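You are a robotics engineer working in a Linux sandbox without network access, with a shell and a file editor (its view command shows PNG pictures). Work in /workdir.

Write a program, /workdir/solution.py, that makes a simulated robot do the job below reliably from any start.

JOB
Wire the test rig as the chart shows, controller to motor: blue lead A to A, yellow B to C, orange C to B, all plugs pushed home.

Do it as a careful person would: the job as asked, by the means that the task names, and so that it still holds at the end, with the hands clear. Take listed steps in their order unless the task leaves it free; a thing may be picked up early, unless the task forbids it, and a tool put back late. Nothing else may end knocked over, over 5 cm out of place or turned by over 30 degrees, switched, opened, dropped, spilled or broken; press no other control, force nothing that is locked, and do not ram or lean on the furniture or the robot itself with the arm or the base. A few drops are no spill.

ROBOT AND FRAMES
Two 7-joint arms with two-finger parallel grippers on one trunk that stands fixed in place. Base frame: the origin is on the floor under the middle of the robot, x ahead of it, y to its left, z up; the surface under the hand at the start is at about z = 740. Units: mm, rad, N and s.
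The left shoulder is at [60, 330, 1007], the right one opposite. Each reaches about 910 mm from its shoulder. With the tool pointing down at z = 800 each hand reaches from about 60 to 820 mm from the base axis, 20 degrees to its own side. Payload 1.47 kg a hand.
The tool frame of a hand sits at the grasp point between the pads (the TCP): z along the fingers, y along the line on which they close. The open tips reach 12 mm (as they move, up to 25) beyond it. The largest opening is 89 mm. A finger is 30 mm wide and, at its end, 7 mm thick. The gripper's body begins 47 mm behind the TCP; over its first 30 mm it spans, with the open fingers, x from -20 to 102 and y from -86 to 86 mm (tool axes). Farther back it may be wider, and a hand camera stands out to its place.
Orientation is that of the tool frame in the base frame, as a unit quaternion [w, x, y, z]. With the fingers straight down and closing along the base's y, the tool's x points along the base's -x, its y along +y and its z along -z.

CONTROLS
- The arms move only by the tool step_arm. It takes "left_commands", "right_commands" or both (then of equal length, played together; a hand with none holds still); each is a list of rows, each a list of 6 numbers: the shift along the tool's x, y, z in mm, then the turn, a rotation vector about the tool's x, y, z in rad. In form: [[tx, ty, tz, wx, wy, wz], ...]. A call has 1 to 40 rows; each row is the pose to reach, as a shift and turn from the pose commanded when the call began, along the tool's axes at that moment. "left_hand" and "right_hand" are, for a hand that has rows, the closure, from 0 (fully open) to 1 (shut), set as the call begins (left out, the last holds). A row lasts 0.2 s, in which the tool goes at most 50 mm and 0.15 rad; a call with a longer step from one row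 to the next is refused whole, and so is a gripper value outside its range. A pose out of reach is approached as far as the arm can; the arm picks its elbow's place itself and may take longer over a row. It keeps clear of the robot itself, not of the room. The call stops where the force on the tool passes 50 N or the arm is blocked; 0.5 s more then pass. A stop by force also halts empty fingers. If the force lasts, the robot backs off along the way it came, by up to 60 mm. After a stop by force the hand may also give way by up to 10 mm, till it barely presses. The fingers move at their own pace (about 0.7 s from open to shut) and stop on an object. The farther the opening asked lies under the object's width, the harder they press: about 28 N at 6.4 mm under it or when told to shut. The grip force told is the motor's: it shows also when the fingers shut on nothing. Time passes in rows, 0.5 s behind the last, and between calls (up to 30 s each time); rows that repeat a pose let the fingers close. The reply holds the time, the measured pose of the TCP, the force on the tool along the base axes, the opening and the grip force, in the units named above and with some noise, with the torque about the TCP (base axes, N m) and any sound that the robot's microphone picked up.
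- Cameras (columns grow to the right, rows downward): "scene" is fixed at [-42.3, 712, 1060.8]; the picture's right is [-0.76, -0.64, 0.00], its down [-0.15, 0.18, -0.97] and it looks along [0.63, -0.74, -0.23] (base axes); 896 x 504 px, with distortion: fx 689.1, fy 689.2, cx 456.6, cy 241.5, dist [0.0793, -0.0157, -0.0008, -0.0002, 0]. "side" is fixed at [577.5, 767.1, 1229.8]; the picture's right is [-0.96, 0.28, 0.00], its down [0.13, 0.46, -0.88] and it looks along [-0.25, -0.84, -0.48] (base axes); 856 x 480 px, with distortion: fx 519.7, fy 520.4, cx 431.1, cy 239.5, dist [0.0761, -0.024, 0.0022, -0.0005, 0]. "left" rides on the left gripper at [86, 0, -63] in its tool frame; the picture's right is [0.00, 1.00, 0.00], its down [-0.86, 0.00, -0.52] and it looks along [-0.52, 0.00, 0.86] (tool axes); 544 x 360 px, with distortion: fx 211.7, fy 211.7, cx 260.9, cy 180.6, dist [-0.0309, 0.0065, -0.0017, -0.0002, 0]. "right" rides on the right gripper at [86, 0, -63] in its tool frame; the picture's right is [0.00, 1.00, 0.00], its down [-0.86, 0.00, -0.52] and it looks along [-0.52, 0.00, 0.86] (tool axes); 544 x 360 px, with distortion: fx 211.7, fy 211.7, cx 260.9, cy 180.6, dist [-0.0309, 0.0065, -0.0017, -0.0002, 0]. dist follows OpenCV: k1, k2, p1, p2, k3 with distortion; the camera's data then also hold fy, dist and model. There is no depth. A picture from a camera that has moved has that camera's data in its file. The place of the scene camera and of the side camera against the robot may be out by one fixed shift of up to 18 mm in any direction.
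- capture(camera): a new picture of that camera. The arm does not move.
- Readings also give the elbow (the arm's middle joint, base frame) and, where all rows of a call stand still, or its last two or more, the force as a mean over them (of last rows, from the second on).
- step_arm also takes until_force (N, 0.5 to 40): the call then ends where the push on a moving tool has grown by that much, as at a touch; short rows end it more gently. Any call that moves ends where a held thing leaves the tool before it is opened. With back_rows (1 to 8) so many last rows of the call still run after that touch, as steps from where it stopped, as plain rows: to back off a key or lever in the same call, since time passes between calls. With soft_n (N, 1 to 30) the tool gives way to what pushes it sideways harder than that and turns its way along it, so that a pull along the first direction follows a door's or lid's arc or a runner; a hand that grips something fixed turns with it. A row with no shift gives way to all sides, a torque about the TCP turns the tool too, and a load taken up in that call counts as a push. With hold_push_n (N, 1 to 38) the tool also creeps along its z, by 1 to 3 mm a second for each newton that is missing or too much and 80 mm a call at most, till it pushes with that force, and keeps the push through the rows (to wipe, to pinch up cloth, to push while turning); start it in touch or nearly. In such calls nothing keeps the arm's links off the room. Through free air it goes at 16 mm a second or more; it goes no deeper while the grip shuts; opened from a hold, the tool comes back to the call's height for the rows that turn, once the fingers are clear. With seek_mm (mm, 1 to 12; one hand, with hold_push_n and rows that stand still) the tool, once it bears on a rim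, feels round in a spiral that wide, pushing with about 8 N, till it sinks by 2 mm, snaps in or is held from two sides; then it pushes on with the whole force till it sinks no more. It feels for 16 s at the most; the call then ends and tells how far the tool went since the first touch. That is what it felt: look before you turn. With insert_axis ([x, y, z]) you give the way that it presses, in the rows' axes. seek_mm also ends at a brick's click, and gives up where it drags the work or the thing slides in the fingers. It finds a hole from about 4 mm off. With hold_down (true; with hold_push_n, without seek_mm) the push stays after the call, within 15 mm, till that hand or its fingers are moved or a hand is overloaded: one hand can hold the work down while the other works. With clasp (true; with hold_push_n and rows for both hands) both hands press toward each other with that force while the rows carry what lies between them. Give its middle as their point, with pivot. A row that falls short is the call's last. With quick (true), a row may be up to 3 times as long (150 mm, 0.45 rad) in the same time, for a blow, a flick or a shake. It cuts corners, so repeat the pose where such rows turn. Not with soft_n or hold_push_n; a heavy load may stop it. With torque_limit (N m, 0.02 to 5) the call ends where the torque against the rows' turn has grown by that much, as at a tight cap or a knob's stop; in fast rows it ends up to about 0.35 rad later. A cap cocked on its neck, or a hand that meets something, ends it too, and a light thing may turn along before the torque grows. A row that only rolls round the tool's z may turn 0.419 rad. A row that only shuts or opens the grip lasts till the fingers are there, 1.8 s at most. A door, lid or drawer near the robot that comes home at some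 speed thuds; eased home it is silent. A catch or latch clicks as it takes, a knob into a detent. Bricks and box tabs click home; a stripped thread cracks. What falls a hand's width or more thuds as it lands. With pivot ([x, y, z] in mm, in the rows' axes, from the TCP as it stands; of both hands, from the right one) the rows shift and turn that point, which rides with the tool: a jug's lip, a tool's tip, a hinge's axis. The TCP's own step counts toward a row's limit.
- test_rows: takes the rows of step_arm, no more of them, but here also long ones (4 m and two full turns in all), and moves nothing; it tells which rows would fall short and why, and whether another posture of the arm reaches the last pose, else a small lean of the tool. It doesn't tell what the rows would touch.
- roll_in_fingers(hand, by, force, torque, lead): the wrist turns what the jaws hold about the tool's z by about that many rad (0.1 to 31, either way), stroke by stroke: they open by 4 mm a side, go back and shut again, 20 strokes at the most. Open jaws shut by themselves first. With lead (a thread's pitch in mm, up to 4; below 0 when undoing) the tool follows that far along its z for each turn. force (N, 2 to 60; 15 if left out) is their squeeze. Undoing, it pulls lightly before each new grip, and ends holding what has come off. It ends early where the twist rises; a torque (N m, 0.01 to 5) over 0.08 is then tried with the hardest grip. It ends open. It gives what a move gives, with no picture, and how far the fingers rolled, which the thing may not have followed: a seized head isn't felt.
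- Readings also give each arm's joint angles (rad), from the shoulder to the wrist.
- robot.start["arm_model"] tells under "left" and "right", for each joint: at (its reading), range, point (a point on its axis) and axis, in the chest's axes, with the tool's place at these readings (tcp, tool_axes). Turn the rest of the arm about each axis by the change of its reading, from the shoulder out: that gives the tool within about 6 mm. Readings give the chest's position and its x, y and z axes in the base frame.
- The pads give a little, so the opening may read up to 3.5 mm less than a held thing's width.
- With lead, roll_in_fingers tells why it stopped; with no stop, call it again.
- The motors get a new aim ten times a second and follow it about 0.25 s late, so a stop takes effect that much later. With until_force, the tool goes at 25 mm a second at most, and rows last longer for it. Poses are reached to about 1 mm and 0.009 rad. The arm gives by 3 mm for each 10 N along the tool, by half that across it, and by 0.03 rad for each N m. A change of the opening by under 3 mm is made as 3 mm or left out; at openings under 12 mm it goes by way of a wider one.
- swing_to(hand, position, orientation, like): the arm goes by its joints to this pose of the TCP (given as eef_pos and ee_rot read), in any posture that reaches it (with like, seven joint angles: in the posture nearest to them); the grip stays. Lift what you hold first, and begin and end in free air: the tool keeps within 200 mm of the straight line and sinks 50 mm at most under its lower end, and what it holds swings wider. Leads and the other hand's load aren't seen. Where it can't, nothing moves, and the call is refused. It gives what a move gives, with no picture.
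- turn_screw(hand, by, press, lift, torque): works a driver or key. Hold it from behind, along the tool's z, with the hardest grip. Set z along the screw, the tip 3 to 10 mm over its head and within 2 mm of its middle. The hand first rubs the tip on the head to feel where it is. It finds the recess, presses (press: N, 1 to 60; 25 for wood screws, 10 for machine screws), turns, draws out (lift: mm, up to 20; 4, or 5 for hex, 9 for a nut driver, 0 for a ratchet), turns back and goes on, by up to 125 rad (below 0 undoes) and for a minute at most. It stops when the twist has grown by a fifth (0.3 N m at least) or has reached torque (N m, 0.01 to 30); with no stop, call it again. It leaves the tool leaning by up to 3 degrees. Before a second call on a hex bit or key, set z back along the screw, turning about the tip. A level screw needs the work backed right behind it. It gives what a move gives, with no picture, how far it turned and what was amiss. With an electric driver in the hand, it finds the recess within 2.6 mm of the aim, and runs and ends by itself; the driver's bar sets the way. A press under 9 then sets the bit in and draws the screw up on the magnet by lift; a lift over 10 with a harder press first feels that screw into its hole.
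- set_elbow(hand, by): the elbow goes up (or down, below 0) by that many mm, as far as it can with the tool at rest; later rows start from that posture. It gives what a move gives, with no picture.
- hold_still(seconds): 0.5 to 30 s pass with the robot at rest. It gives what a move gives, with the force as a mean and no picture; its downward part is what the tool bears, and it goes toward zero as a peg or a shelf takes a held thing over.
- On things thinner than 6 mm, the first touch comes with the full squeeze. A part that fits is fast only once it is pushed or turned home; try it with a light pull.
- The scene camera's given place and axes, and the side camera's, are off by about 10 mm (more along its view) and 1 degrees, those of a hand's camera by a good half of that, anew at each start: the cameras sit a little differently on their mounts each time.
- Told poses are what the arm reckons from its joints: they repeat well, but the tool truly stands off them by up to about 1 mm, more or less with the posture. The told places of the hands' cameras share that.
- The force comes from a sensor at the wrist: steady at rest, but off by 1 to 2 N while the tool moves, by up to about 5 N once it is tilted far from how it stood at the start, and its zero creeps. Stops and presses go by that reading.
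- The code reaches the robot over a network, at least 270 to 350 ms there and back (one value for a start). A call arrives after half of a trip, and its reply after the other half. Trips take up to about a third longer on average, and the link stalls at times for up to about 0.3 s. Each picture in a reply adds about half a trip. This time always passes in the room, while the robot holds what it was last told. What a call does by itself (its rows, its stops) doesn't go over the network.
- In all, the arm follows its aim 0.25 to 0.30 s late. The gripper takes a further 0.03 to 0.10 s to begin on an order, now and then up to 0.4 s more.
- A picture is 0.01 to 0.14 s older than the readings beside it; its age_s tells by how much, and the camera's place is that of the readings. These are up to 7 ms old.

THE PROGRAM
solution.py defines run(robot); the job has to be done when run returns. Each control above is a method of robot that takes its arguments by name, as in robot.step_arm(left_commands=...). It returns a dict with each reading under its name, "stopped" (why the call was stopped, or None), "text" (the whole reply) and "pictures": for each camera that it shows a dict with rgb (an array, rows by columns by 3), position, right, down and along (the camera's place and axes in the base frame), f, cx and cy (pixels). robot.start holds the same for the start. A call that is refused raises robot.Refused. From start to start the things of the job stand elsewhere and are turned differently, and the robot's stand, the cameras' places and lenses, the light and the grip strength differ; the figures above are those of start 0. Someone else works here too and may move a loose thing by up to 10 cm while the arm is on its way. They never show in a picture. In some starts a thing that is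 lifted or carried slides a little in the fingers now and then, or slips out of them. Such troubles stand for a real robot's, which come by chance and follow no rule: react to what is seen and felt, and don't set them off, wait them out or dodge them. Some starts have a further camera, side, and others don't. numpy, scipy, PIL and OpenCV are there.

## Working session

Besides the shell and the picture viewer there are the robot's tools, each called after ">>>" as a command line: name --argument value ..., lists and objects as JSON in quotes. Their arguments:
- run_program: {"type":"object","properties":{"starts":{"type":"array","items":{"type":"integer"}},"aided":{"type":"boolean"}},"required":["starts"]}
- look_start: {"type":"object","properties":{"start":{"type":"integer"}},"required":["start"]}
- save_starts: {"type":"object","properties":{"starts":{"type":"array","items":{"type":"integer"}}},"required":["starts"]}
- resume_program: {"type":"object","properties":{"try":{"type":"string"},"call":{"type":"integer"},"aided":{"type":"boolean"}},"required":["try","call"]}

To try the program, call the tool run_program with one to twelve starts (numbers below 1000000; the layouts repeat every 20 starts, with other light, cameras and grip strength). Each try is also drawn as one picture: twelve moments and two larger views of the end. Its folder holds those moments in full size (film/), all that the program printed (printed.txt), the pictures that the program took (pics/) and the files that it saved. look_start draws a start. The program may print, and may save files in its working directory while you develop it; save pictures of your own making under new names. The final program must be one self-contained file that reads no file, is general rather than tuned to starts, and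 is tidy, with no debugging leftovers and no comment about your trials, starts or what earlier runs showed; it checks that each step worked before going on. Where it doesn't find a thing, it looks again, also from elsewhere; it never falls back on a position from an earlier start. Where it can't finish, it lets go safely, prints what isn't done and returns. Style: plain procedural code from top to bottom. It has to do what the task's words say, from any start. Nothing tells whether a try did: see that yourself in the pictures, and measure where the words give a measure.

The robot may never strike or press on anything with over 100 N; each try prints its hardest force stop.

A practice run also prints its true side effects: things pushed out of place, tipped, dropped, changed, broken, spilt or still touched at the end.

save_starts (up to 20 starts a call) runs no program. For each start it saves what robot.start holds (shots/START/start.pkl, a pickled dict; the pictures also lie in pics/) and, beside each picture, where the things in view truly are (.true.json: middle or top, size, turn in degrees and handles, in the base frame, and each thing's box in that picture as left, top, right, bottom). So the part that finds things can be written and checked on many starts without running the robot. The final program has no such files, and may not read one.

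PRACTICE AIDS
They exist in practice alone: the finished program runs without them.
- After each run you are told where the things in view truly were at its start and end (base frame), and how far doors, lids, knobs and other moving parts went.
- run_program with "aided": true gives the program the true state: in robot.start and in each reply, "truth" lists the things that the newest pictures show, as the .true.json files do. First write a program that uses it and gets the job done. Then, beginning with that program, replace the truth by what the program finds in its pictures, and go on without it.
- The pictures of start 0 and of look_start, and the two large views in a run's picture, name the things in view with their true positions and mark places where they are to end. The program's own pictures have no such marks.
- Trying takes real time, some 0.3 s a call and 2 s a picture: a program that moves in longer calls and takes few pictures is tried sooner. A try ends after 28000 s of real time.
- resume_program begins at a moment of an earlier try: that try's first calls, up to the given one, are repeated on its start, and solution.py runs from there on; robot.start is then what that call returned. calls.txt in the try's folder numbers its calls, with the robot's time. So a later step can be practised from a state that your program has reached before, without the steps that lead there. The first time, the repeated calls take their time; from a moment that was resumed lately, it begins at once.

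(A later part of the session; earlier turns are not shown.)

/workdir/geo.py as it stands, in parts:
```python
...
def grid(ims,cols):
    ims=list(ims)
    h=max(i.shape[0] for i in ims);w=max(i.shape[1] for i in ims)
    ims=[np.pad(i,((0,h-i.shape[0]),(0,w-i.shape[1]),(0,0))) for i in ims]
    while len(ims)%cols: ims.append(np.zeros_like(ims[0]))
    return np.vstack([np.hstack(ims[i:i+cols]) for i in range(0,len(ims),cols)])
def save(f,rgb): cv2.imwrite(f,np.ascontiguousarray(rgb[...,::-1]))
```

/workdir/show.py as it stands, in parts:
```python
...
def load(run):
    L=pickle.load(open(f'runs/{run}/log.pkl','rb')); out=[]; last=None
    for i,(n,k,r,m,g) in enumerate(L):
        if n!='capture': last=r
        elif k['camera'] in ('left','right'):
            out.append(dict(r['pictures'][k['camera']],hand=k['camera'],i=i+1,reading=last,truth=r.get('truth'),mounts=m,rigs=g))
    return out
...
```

View /workdir/v/a.png

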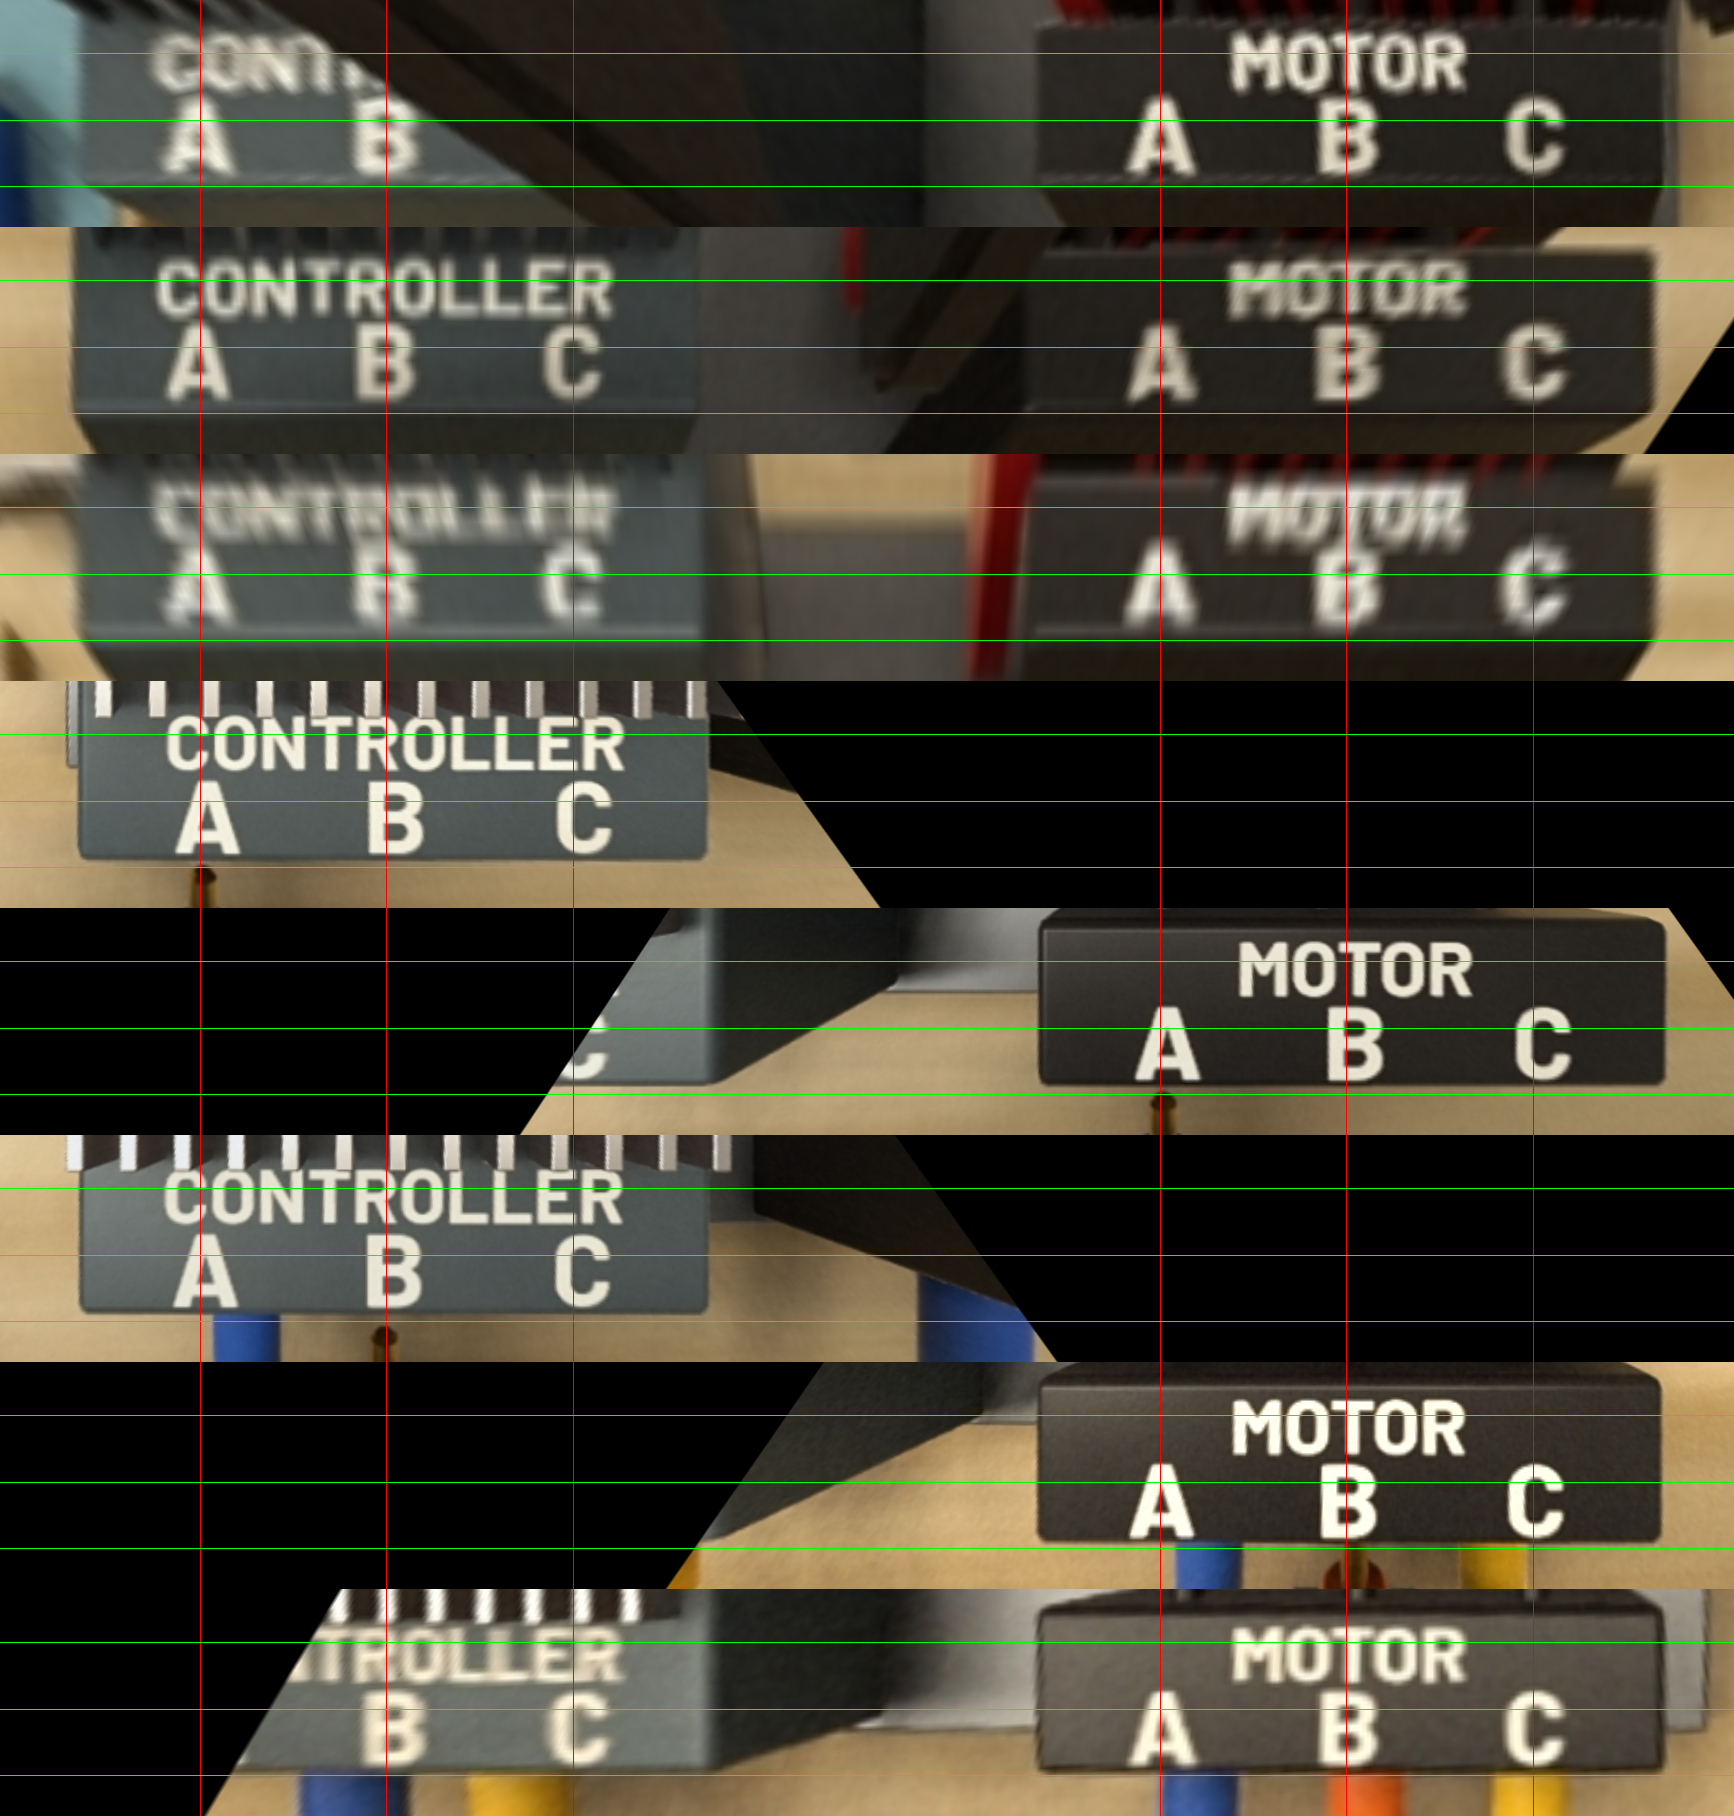

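View /workdir/v/b.png

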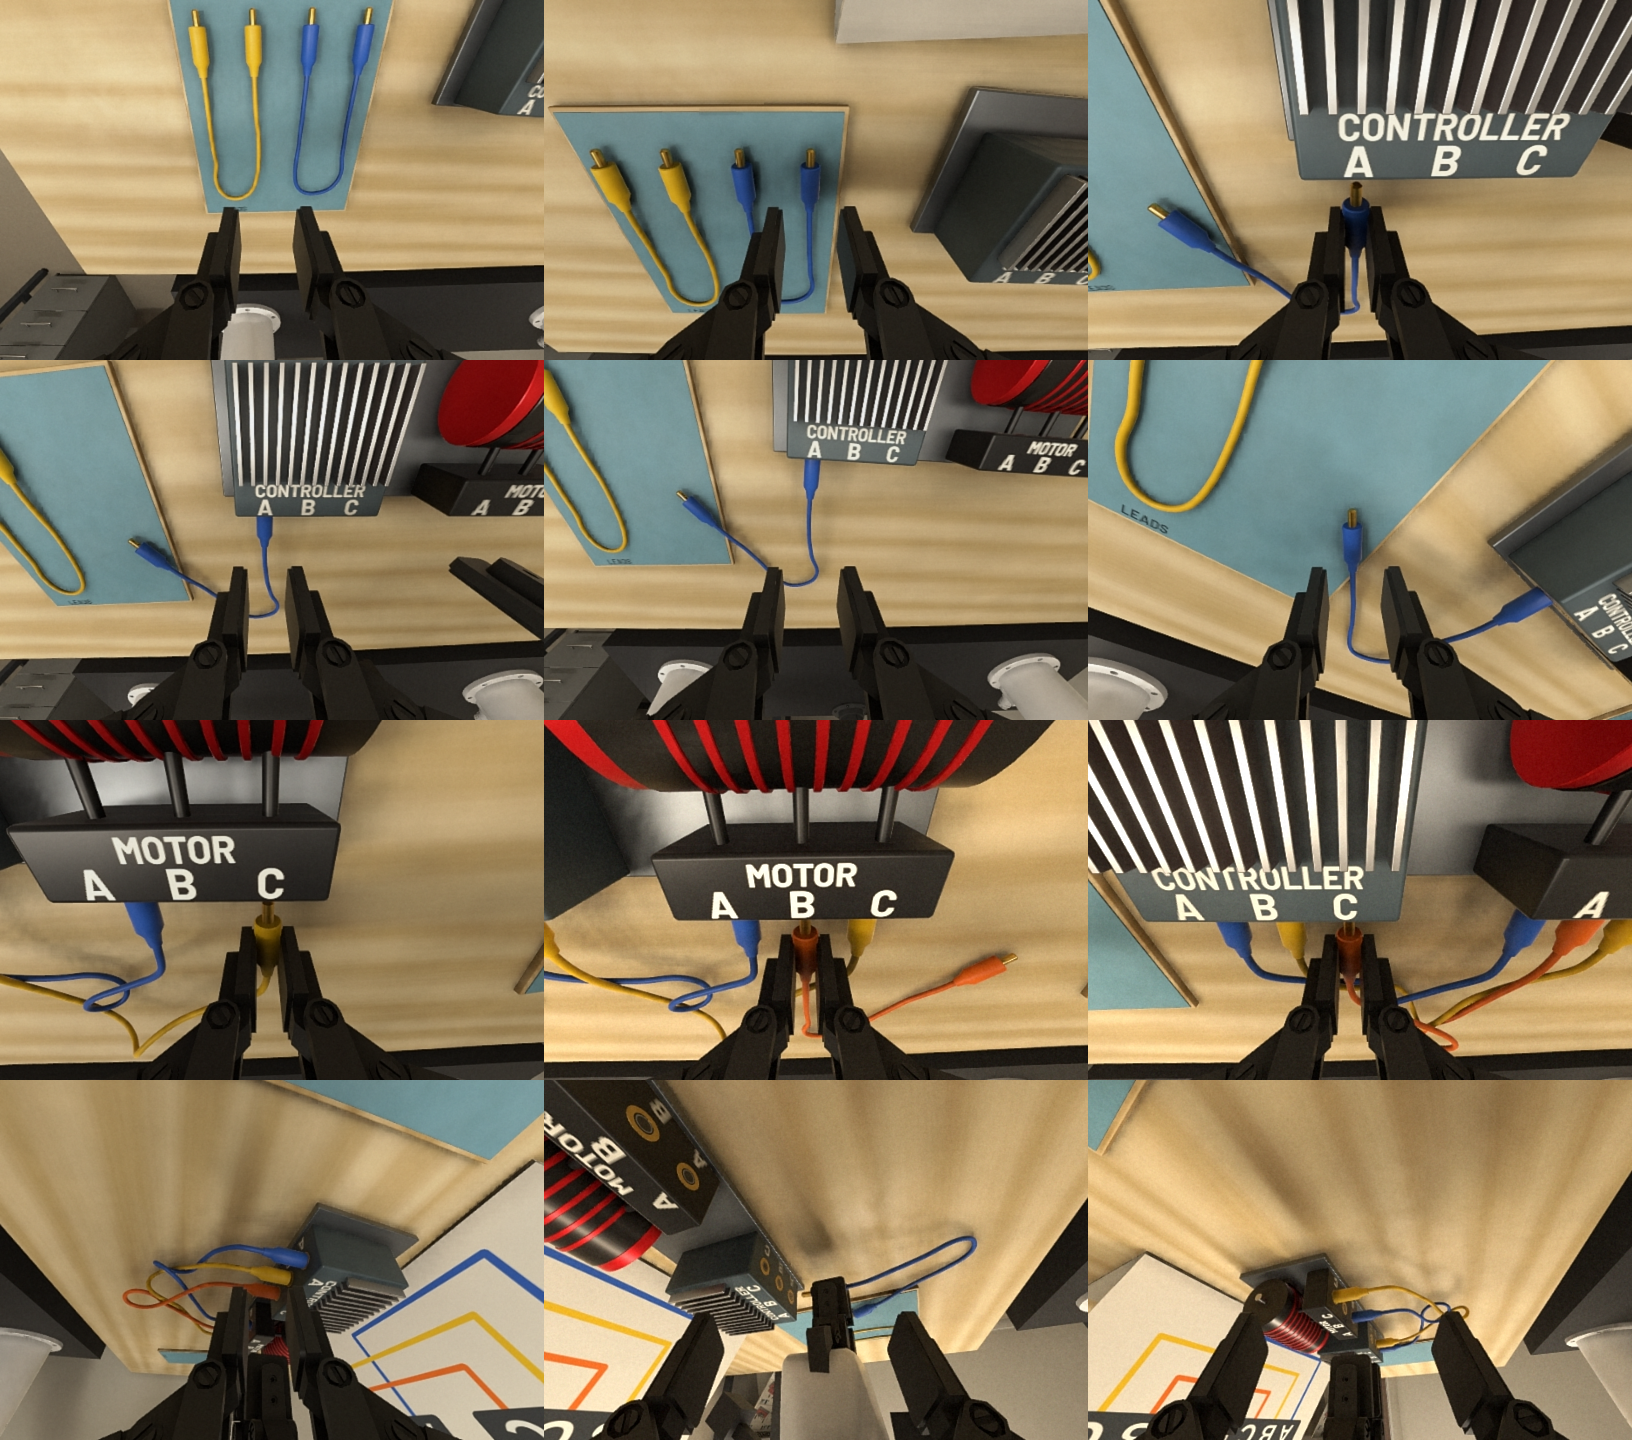

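```bash
cd /workdir && ls -la && cat core0.py
```

```text
total 100
drwxr-xr-x  7 agent agent  4096 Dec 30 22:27 .
drwxr-xr-x 22 root  root   4096 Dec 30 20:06 ..
-rw-r--r--  1 agent agent  2448 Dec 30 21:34 ba0.py
-rw-r--r--  1 agent agent  1499 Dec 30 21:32 base.py
-rw-r--r--  1 agent agent  7731 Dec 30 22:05 core0.py
-rw-r--r--  1 agent agent  1523 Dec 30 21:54 dbg.py
-rw-r--r--  1 agent agent  4966 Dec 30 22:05 exp1.py
-rw-r--r--  1 agent agent  1586 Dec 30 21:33 geo.py
-rw-r--r--  1 agent agent  2151 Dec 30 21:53 kin.py
-rw-r--r--  1 agent agent  1396 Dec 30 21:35 m1.py
-rw-r--r--  1 agent agent   642 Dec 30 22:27 m2.py
-rw-r--r--  1 agent agent   596 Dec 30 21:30 mont.py
drwxr-xr-x  2 agent agent  4096 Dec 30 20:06 pics
drwxr-xr-x  8 agent agent  4096 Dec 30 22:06 runs
drwxr-xr-x 22 agent agent  4096 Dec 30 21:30 shots
-rw-r--r--  1 agent agent  1164 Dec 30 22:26 show.py
-rw-r--r--  1 agent agent 14220 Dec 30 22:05 solution.py
drwxr-xr-x  3 agent agent  4096 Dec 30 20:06 start0
-rw-r--r--  1 agent agent   788 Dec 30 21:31 tab.py
drwxr-xr-x  2 agent agent  4096 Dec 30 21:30 v
import cv2
import numpy as np
from scipy.optimize import least_squares
from scipy.spatial.transform import Rotation

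TABLE_Z = 740.0
SOCKET_Z = TABLE_Z + 36.0
SOCKET_Y = {"controller A": 100, "controller B": 72, "controller C": 44,
            "motor A": -44, "motor B": -72, "motor C": -100}
SIDE = {"left": 1, "right": -1}
UP = np.array([0.0, 0.0, 1.0])
state = {}

def wrap(a):
    return (a + 180.0) % 360.0 - 180.0

def heading(yaw):
    return np.array([np.cos(np.radians(yaw)), np.sin(np.radians(yaw)), 0.0])

def bearing(v):
    return np.degrees(np.arctan2(v[1], v[0]))

def tool_axes(yaw, pitch=0.0):
    return Rotation.from_euler("ZY", [yaw, pitch], degrees=True).as_matrix() @ np.diag([-1.0, 1.0, -1.0])

def pose(hand):
    w, x, y, z = state["reading"][hand + "_ee_rot"]
    return np.array(state["reading"][hand + "_eef_pos"], float), Rotation.from_quat([x, y, z, w]).as_matrix()

def step(robot, hand, rows, gap=None, **options):
    options[hand + "_commands"] = [[float(v) for v in row] for row in rows]
    if gap is not None:
        options[hand + "_hand"] = float(np.clip(1.0 - gap / 89.0, 0.0, 1.0))
    state["reading"] = robot.step_arm(**options)
    return state["reading"]

def azimuth(hand, p):
    return bearing(np.asarray(p) - [60.0, 330.0 * SIDE[hand], 0.0])

def move(robot, hand, target, yaw, pitch=0.0, gap=None, stride=35.0, **options):
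    target = np.asarray(target, float)
    while True:
        p, R = pose(hand)
        yaw0 = bearing(R[:, 1]) - 90.0
        pitch0 = np.degrees(np.arcsin(R[2, 0]))
        wrist = SIDE[hand] * np.degrees(state["reading"][hand + "_joint angles"][6])
        swing = azimuth(hand, target) - azimuth(hand, p)
        turn = wrap(wrist + yaw - yaw0 - swing) - wrist + swing
        part = min(1.0, 160.0 / max(abs(turn), 1.0))
        n = int(np.ceil(max(1.0, part * np.linalg.norm(target - p) / stride, part * np.hypot(turn, pitch - pitch0) / 7.5)))
        rows = []
        for t in np.linspace(0, part, n + 1)[1:]:
            Q = tool_axes(yaw0 + t * turn, pitch0 + t * (pitch - pitch0))
            rows.append(np.r_[R.T @ (target - p) * t, Rotation.from_matrix(R.T @ Q).as_rotvec()])
        reading = step(robot, hand, (rows + rows[-1:])[:40], gap, **options)
        if reading["stopped"] or (part == 1.0 and n <= 40):
            return not reading["stopped"]

def shift(robot, hand, by, stride=35.0, rest=1, gap=None, **options):
    by = pose(hand)[1].T @ np.asarray(by, float)
    n = int(max(1, np.ceil(np.linalg.norm(by) / stride)))
    rows = [np.r_[by * k / n, 0, 0, 0] for k in range(1, n + 1)]
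    return step(robot, hand, rows + rows[-1:] * rest, gap, **options)

def swing(robot, hand, target, yaw, pitch=0.0):
    az = azimuth(hand, target)
    x, y, z, w = Rotation.from_matrix(tool_axes(yaw, pitch)).as_quat()
    like = [-SIDE[hand] * np.radians(az), 0, 0, 2.2, 0, 0.9, SIDE[hand] * np.radians(wrap(yaw - 180 - az))]
    state["reading"] = robot.swing_to(hand=hand, position=[float(v) for v in target], orientation=[float(v) for v in (w, x, y, z)], like=[float(v) for v in like])

def look(robot, hand):
    picture = robot.capture(camera=hand)["pictures"][hand]
    return dict(picture, hand=hand)

def camera(picture, mount=None):
    mount = state["mount"][picture["hand"]] if mount is None else mount
    R = np.array([picture["right"], picture["down"], picture["along"]], float).T
    return picture["position"] + R @ mount[:3], R @ Rotation.from_rotvec(np.radians(mount[3:])).as_matrix()

def project(picture, points, mount=None):
    c, R = camera(picture, mount)
    q = (np.asarray(points, float) - c) @ R
    depth = np.maximum(q[..., 2], 1.0)
    x, y = np.clip(q[..., 0] / depth, -3, 3), np.clip(q[..., 1] / depth, -3, 3)
    r = x * x + y * y
    k1, k2, p1, p2, k3 = picture["dist"]
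    g = 1 + r * (k1 + r * (k2 + r * k3))
    u = (x * g + 2 * p1 * x * y + p2 * (r + 2 * x * x)) * picture["f"] + picture["cx"]
    v = (y * g + 2 * p2 * x * y + p1 * (r + 2 * y * y)) * picture["fy"] + picture["cy"]
    return np.stack([u, v], -1)

def sample(image, uv):
    return cv2.remap(image, uv.astype(np.float32), None, cv2.INTER_LINEAR)

def on_rig(rig, x, y, z=0.0):
    x, y, z = (np.asarray(v, float)[..., None] for v in (x, y, z))
    return rig[:3] + x * heading(rig[3]) + y * heading(rig[3] + 90) + z * UP

def ring_map(picture, rig, y, reach_y, reach_z, grain):
    rgb = picture["rgb"].astype(np.float32)
    gold = rgb[..., 0] - 0.6 * rgb[..., 2]
    k = int(round(11 / grain))
    radius = np.hypot(*np.mgrid[-k:k + 1, -k:k + 1]) * grain
    ring = np.clip(0.5 + (1.7 - np.abs(radius - 5.8)) / 1.5, 0, 1).astype(np.float32)
    ny, nz = int(reach_y / grain) + k, int(reach_z / grain) + k
    zs, ys = np.mgrid[-nz:nz + 1, -ny:ny + 1] * grain
    face = sample(gold, project(picture, on_rig(rig, 0, y + ys, zs)))
    face += 2.0 * (np.indices(face.shape).sum(0) % 2).astype(np.float32)
    return cv2.matchTemplate(face, ring, cv2.TM_CCOEFF_NORMED), ys[0, k:-k] + y, zs[k:-k, 0]

def search_rig(picture):
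    c, R = camera(picture)
    best = (0.0, None)
    for ahead in np.arange(110, 400, 10):
        for yaw in range(-40, 41, 5):
            rig = np.array([c[0] + ahead, c[1], SOCKET_Z, yaw])
            score, ys, zs = ring_map(picture, rig, 0, 300, 12, 1.0)
            score = cv2.dilate(score, np.ones((3, 3), np.uint8))
            total = sum(score[:, 100 + y:score.shape[1] - 100 + y] for y in SOCKET_Y.values()) / 6
            i, j = np.unravel_index(total.argmax(), total.shape)
            if total[i, j] > best[0]:
                best = (total[i, j], np.r_[on_rig(rig, 0, ys[100 + j], zs[i]), yaw])
    return best

def find_rings(picture, rig, reach):
    found = []
    for y in SOCKET_Y.values():
        score, ys, zs = ring_map(picture, rig, y, reach, reach, 0.25)
        i, j = np.unravel_index(score.argmax(), score.shape)
        if score[i, j] > 0.8 and 0 < i < len(zs) - 1 and 0 < j < len(ys) - 1:
            dz, dy = (0.125 * (a - c) / (a - 2 * b + c - 1e-9) for a, b, c in (score[i - 1:i + 2, j], score[i, j - 1:j + 2]))
            found.append((y, project(picture, on_rig(rig, 0, ys[j] + dy, zs[i] + dz)), score[i, j]))
    return found

def fit_mount(views, rig, mount):
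    def misfit(v):
        out = [v[4:7] / 25, v[7:] / 2.5, [(v[2] - SOCKET_Z) / 0.5]]
        for picture, rings in views:
            out += [project(picture, on_rig(v[:4], 0, y), v[4:]) - uv for y, uv, _ in rings]
        return np.concatenate(out)
    fit = least_squares(misfit, np.r_[rig, mount], loss="soft_l1", f_scale=0.5)
    return fit.x[:4], fit.x[4:], fit.fun[7:]

def aim(target, yaw, pitch, distance, dip):
    eye = target - distance * (np.cos(np.radians(dip)) * heading(yaw) - np.sin(np.radians(dip)) * UP)
    return eye - tool_axes(yaw, pitch) @ [86.0, 0.0, -63.0]

def calibrate(robot, hand):
    s = SIDE[hand]
    swing(robot, hand, [390, 60 * s, 930], 10 * s, -15)
    picture = look(robot, hand)
    score, rig = search_rig(picture)
    print("search", hand, score, rig)
    views = [(picture, find_rings(picture, rig, 5))]
    rig, state["mount"][hand], errors = fit_mount(views, rig, state["mount"][hand])
    for y, yaw, pitch, distance, dip in ((0, 0, -25, 190, 36), (40, 45, -15, 175, 45), (-60, 15, 0, 170, 52), (70, 0, 0, 170, 52)):
        move(robot, hand, aim(on_rig(rig, 0, y * s), rig[3] + yaw * s, pitch, distance, dip), rig[3] + yaw * s, pitch)
        picture = look(robot, hand)
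        views.append((picture, find_rings(picture, rig, 6)))
        rig, state["mount"][hand], errors = fit_mount(views, rig, state["mount"][hand])
        print("  ", np.array([r[2] for r in views[-1][1]]), rig, state["mount"][hand], round(errors.std(), 2))
    state["rig"][hand] = rig
```

```bash
cd /workdir && cat exp1.py dbg.py show.py geo.py
```

```text
CROSS = True
def plugs(robot, colour):
    return [t for t in robot.truth if t["name"] == colour + " bullet plug"]
def inhand(robot, hand, colour, tag):
    p, R = pose(hand)
    t = min(plugs(robot, colour), key=lambda t: np.linalg.norm(t["centre"] - p))
    print("    ", tag, "t", state["reading"]["time_s"], "inhand", R.T @ (t["centre"] - p), "yaw", round(wrap(t["yaw"] + 90 - bearing(R[:, 0])), 1), "tilt", t["tilt"], "gap", state["reading"][hand + "_finger_gap"], state["reading"][hand + "_finger_force"])
    return t
def park(robot, hand):
    p = pose(hand)[0]
    s = SIDE[hand]
    if p[2] < 860: shift(robot, hand, UP * (870 - p[2]))
    move(robot, hand, [430, state["rig"][hand][1] + s * 340, 900], 180)
def run(robot):
    state.update(reading=robot.start, mount={h: np.zeros(6) for h in SIDE}, rig={})
    swing(robot, "right", [430, -300, 980], -90)
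    calibrate(robot, "left")
    park(robot, "left")
    calibrate(robot, "right")
    park(robot, "right")
    if CROSS:
        plan = [("blue", "left", "controller A", "motor A"), ("yellow", "left", "controller B", "motor C"), ("orange", "right", "motor B", "controller C")]
    else:
        plan = [("blue", "left", "motor A", "controller A"), ("yellow", "left", "motor C", "controller B"), ("orange", "right", "controller C", "motor B")]
    for colour, hand, *ends in plan:
        other = "right" if hand == "left" else "left"
        s = SIDE[hand]
        rig = state["rig"][hand]
        for k, end in enumerate(ends):
            move(robot, hand, on_rig(rig, -50, s * (300 if k == 0 else 100), 120), 180, gap=29)
            for attempt in range(3):
                look(robot, hand)
                free = [t for t in plugs(robot, colour) if t["centre"][2] < 770]
                t = min(free, key=lambda t: s * t["centre"][1])
                c, yaw = np.array(t["centre"]), t["yaw"] + 90
                print(colour, end, "free", c, yaw, t["tilt"], "in rig", (c - rig[:3]) @ heading(rig[3]), (c - rig[:3]) @ heading(rig[3] + 90))
                g = c - 7 * heading(yaw)
                if np.linalg.norm(pose(hand)[0][:2] - g[:2]) < 4 and attempt: break
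                move(robot, hand, np.r_[g[:2], pose(hand)[0][2]], yaw + 180)
                move(robot, hand, g + UP * 60, yaw + 180)
            move(robot, hand, g + UP * 25, yaw + 180, until_force=6)
            r = shift(robot, hand, -UP * 16, stride=1.5, until_force=4)
            print("     touch", pose(hand)[0] - c, bool(r["stopped"]))
            shift(robot, hand, UP * 0.8)
            shift(robot, hand, [0, 0, 0], rest=3, gap=0)
            look(robot, hand); inhand(robot, hand, colour, "gripped")
            shift(robot, hand, UP * (830 - pose(hand)[0][2]), stride=20)
            look(robot, hand); inhand(robot, hand, colour, "lifted")
            y = SOCKET_Y[end]
            p = pose(hand)[0]
            py = (p - rig[:3]) @ heading(rig[3] + 90)
            if abs(py) > 170:
                move(robot, hand, on_rig(rig, -60, s * 160, 52), rig[3] + 180, stride=20)
            move(robot, hand, on_rig(rig, -60, y, 52), rig[3] + 180, stride=20)
            move(robot, hand, on_rig(rig, -42, y, 20), rig[3] + 180, stride=20)
            look(robot, hand); inhand(robot, hand, colour, "before")
            oyaw = rig[3] + s * 70
            move(robot, other, aim(on_rig(rig, -15, y), oyaw, -20, 220, 30), oyaw, -20)
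            look(robot, other); t = inhand(robot, hand, colour, "watched")
            p, R = pose(hand)
            off = R.T @ (t["centre"] - p)
            if np.linalg.norm(off - [7, 0, 20]) > 12:
                print("LOST"); look(robot, hand); return
            move(robot, hand, on_rig(rig, -28 - off[0], y, off[2] if abs(off[2] - 20) > 1.5 else 20), rig[3] + 180)
            snap = False
            for force in (14, 21, 28, 35, 40):
                r = shift(robot, hand, heading(rig[3]) * ((on_rig(rig, -19, y) - pose(hand)[0]) @ heading(rig[3]) + 0.5 * force + 2), stride=1.5, until_force=force)
                snap = "snap" in r["text"]
                d = pose(hand)[0] - on_rig(rig, 0, y)
                print("     push", force, "x %.1f y %.1f z %.1f" % (d @ heading(rig[3]), d @ heading(rig[3] + 90), d[2]), r[hand + "_ft_force"], snap)
                if snap or abs(r[hand + "_ft_force"][0]) > 38: break
            look(robot, other); inhand(robot, hand, colour, "pushed")
            f = -np.array(r[hand + "_ft_force"]) @ heading(rig[3])
            shift(robot, hand, -heading(rig[3]) * f * 0.35)
            r = shift(robot, hand, [0, 0, 0], rest=2, gap=20)
            shift(robot, hand, UP * 70, stride=20)
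            look(robot, other)
            print("     end", [(t["centre"], t["yaw"], t["tilt"], t["foot_top_z"]) for t in plugs(robot, colour)], [(t["centre"], t["yaw"]) for t in robot.truth if "rig" in t["name"]])
            look(robot, hand)
            robot.capture(camera="scene")
            park(robot, other)
        park(robot, hand)

import pickle, time, traceback
np.set_printoptions(precision=2, suppress=True, linewidth=220)
class Spy:
    def __init__(self, robot):
        self.robot, self.start, self.Refused, self.log, self.truth = robot, robot.start, robot.Refused, [], None
    def __getattr__(self, name):
        def call(**kw):
            r = getattr(self.robot, name)(**kw)
            if name != "test_rows":
                self.log.append((name, kw, dict(r), {h: m.copy() for h, m in state.get("mount", {}).items()}, {h: m.copy() for h, m in state.get("rig", {}).items()}))
            if name == "capture": self.truth = r.get("truth")
            odd = [l for l in r["text"].split("\n") if not l.startswith(("left_", "right_", "chest", "time_s", "taken", "left joints", "right joints", "stops so far"))]
            odd = [l.split(";")[0] for l in odd if "as much as was asked" not in l]
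            if odd and name != "test_rows": print("   [%d %s t=%s] %s" % (len(self.log), name, r.get("time_s"), odd))
            return r
        return call
main_run = run
def run(robot):
    spy = Spy(robot)
    state.clear()
    try:
        main_run(spy)
    except Exception:
        traceback.print_exc()
        print(traceback.format_exc())
    finally:
        el = np.array([r[2]["right_elbow"] + r[2]["left_elbow"] for r in spy.log[1:] if "right_elbow" in r[2]] or [[0] * 6])
        print("calls", len(spy.log), "min right elbow y", el[:, 1].min(), "max left elbow y", el[:, 4].max())
        pickle.dump(spy.log, open("log.pkl", "wb"))
from geo import *
import sys
exec(open('core0.py').read())
def load(run):
    L=pickle.load(open(f'runs/{run}/log.pkl','rb')); out=[]; last=None
    for i,(n,k,r,m,g) in enumerate(L):
        if n!='capture': last=r
        elif k['camera'] in ('left','right'):
            out.append(dict(r['pictures'][k['camera']],hand=k['camera'],i=i+1,reading=last,truth=r.get('truth'),mounts=m,rigs=g))
    return out
def crop(p,X,half=45,z=5):
    u,v=project(p,X,p['mounts'][p['hand']]); u=int(u);v=int(v)
    im=np.pad(p['rgb'],((300,300),(300,300),(0,0)))[max(v+300-half,0):v+300+half,max(u+300-half,0):u+300+half]
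    im=cv2.resize(im,None,fx=z,fy=z,interpolation=cv2.INTER_CUBIC); cv2.putText(im,str(p['i']),(5,20),0,.7,(255,0,0),2); return im
if __name__=='__main__':
    ims=[]
    for run,idx in (('005_start1',(4,)),('005_start10',(0,1,4))):
        P=load(run)[10:]
        print(len(P))
        for k in idx:
            ps=P[9*k:9*k+9]
            h=ps[0]['hand']
            for j in (2,4,5,6):
                p=ps[j]; ims.append(crop(p,np.array(p['reading'][h+'_eef_pos'])+[15,0,-18],half=45 if j>4 else 56,z=5 if j>4 else 4))
    save('v/a.png',grid(ims,4))
import numpy as np, cv2, pickle, json, glob
from scipy.spatial.transform import Rotation as Rot
np.set_printoptions(precision=2,suppress=True,linewidth=200)
def cam(p):
    return np.array(p['position'],float), np.array([p['right'],p['down'],p['along']],float).T
def K(p): return np.array([[p['f'],0,p['cx']],[0,p['fy'],p['cy']],[0,0,1.]])
def proj(p,X):
    c,R=cam(p); Y=(np.asarray(X,float).reshape(-1,3)-c)@R
    x=Y[:,0]/Y[:,2];y=Y[:,1]/Y[:,2];r=x*x+y*y
    k1,k2,p1,p2,k3=p['dist']; g=1+k1*r+k2*r*r
    u=(x*g+2*p1*x*y+p2*(r+2*x*x))*p['f']+p['cx']; v=(y*g+p1*(r+2*y*y)+2*p2*x*y)*p['fy']+p['cy']
    bad=(Y[:,2]<1)|(r>4)
    u[bad]=-1e4
    return np.c_[u,v]
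def ortho(p,z,x0,x1,y0,y1,s):
    xs=np.arange(x1,x0,-s); ys=np.arange(y1,y0,-s)
    X,Y=np.meshgrid(xs,ys,indexing='ij')
    uv=proj(p,np.c_[X.ravel(),Y.ravel(),np.full(X.size,z)]).reshape(*X.shape,2).astype(np.float32)
    return cv2.remap(p['rgb'],uv[...,0],uv[...,1],cv2.INTER_LINEAR)
def ray(p,uv):
    n=cv2.undistortPoints(np.asarray(uv,float).reshape(-1,1,2),K(p),np.array(p['dist'],float)).reshape(-1,2)
    c,R=cam(p); return c,np.c_[n,np.ones(len(n))]@R.T
def start(i): return pickle.load(open(f'shots/{i}/start.pkl','rb'))
def grid(ims,cols):
    ims=list(ims)
    h=max(i.shape[0] for i in ims);w=max(i.shape[1] for i in ims)
    ims=[np.pad(i,((0,h-i.shape[0]),(0,w-i.shape[1]),(0,0))) for i in ims]
    while len(ims)%cols: ims.append(np.zeros_like(ims[0]))
    return np.vstack([np.hstack(ims[i:i+cols]) for i in range(0,len(ims),cols)])
def save(f,rgb): cv2.imwrite(f,np.ascontiguousarray(rgb[...,::-1]))
```

```bash
cd /workdir && cat > t1.py <<'E'
from show import *
P=load('005_start0')
print(len(P))
ps=P[10:19]
save('v/a.png',grid([p['rgb'] for p in ps],3))
P=load('005_start10')
ps=P[10:19]
save('v/b.png',grid([p['rgb'] for p in ps],3))
print(ps[0].keys()); print(ps[0]['truth'])
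E
python t1.py
```

```text
64
dict_keys(['position', 'right', 'down', 'along', 'f', 'cx', 'cy', 'fy', 'dist', 'model', 'age_s', 'rgb', 'hand', 'i', 'reading', 'truth', 'mounts', 'rigs'])
[{'name': 'blue phase lead', 'centre': [559.0, 216.0, 750.0], 'corners': [[502.0, 207.0, 749.0], [522.0, 177.0, 749.0], [632.0, 228.0, 753.0], [612.0, 267.0, 753.0]], 'top_z': 753.0}, {'name': 'blue bullet plug', 'centre': [631.0, 277.0, 753.0], 'size': [12.0, 12.0, 47.0], 'yaw': -64.0, 'tilt': 90, 'foot_top_z': [747.0, 759.0]}, {'name': 'blue bullet plug', 'centre': [651.0, 238.0, 753.0], 'size': [12.0, 12.0, 47.0], 'yaw': -63.0, 'tilt': 90, 'foot_top_z': [747.0, 759.0]}, {'name': 'yellow phase lead', 'centre': [519.0, 297.0, 750.0], 'corners': [[459.0, 288.0, 749.0], [473.0, 261.0, 749.0], [592.0, 309.0, 753.0], [572.0, 348.0, 753.0]], 'top_z': 753.0}, {'name': 'yellow bullet plug', 'centre': [591.0, 358.0, 753.0], 'size': [12.0, 12.0, 47.0], 'yaw': -64.0, 'tilt': 90, 'foot_top_z': [747.0, 759.0]}, {'name': 'yellow bullet plug', 'centre': [611.0, 318.0, 753.0], 'size': [12.0, 12.0, 47.0], 'yaw': -63.0, 'tilt': 90, 'foot_top_z': [747.0, 759.0]}, {'name': 'orange phase lead', 'centre': [544.0, -425.0, 750.0], 'corners': [[487.0, -442.0, 749.0], [505.0, -467.0, 749.0], [615.0, -404.0, 753.0], [590.0, -367.0, 753.0]], 'top_z': 753.0}, {'name': 'orange bullet plug', 'centre': [608.0, -355.0, 753.0], 'size': [12.0, 12.0, 47.0], 'yaw': -56.0, 'tilt': 90, 'foot_top_z': [747.0, 759.0]}, {'name': 'orange bullet plug', 'centre': [633.0, -391.0, 753.0], 'size': [12.0, 12.0, 47.0], 'yaw': -55.0, 'tilt': 90, 'foot_top_z': [747.0, 759.0]}, {'name': 'first lead board', 'centre': [561.0, 267.0, 743.0], 'size': [180.0, 230.0, 7.0], 'yaw': -63.0, 'tilt': 0, 'foot_top_z': [740.0, 747.0]}, {'name': 'second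 lead board', 'centre': [565.0, -411.0, 743.0], 'size': [110.0, 230.0, 7.0], 'yaw': -56.0, 'tilt': 0, 'foot_top_z': [740.0, 747.0]}, {'name': 'motor test rig', 'centre': [621.0, -54.0, 774.0], 'size': [270.0, 110.0, 68.0], 'yaw': -89.0, 'tilt': 0, 'foot_top_z': [740.0, 808.0]}, {'name': 'wiring chart', 'centre': [833.0, -52.0, 873.0], 'size': [420.0, 193.0, 265.0], 'yaw': -95.0, 'tilt': 0, 'foot_top_z': [740.0, 1005.0]}]
```

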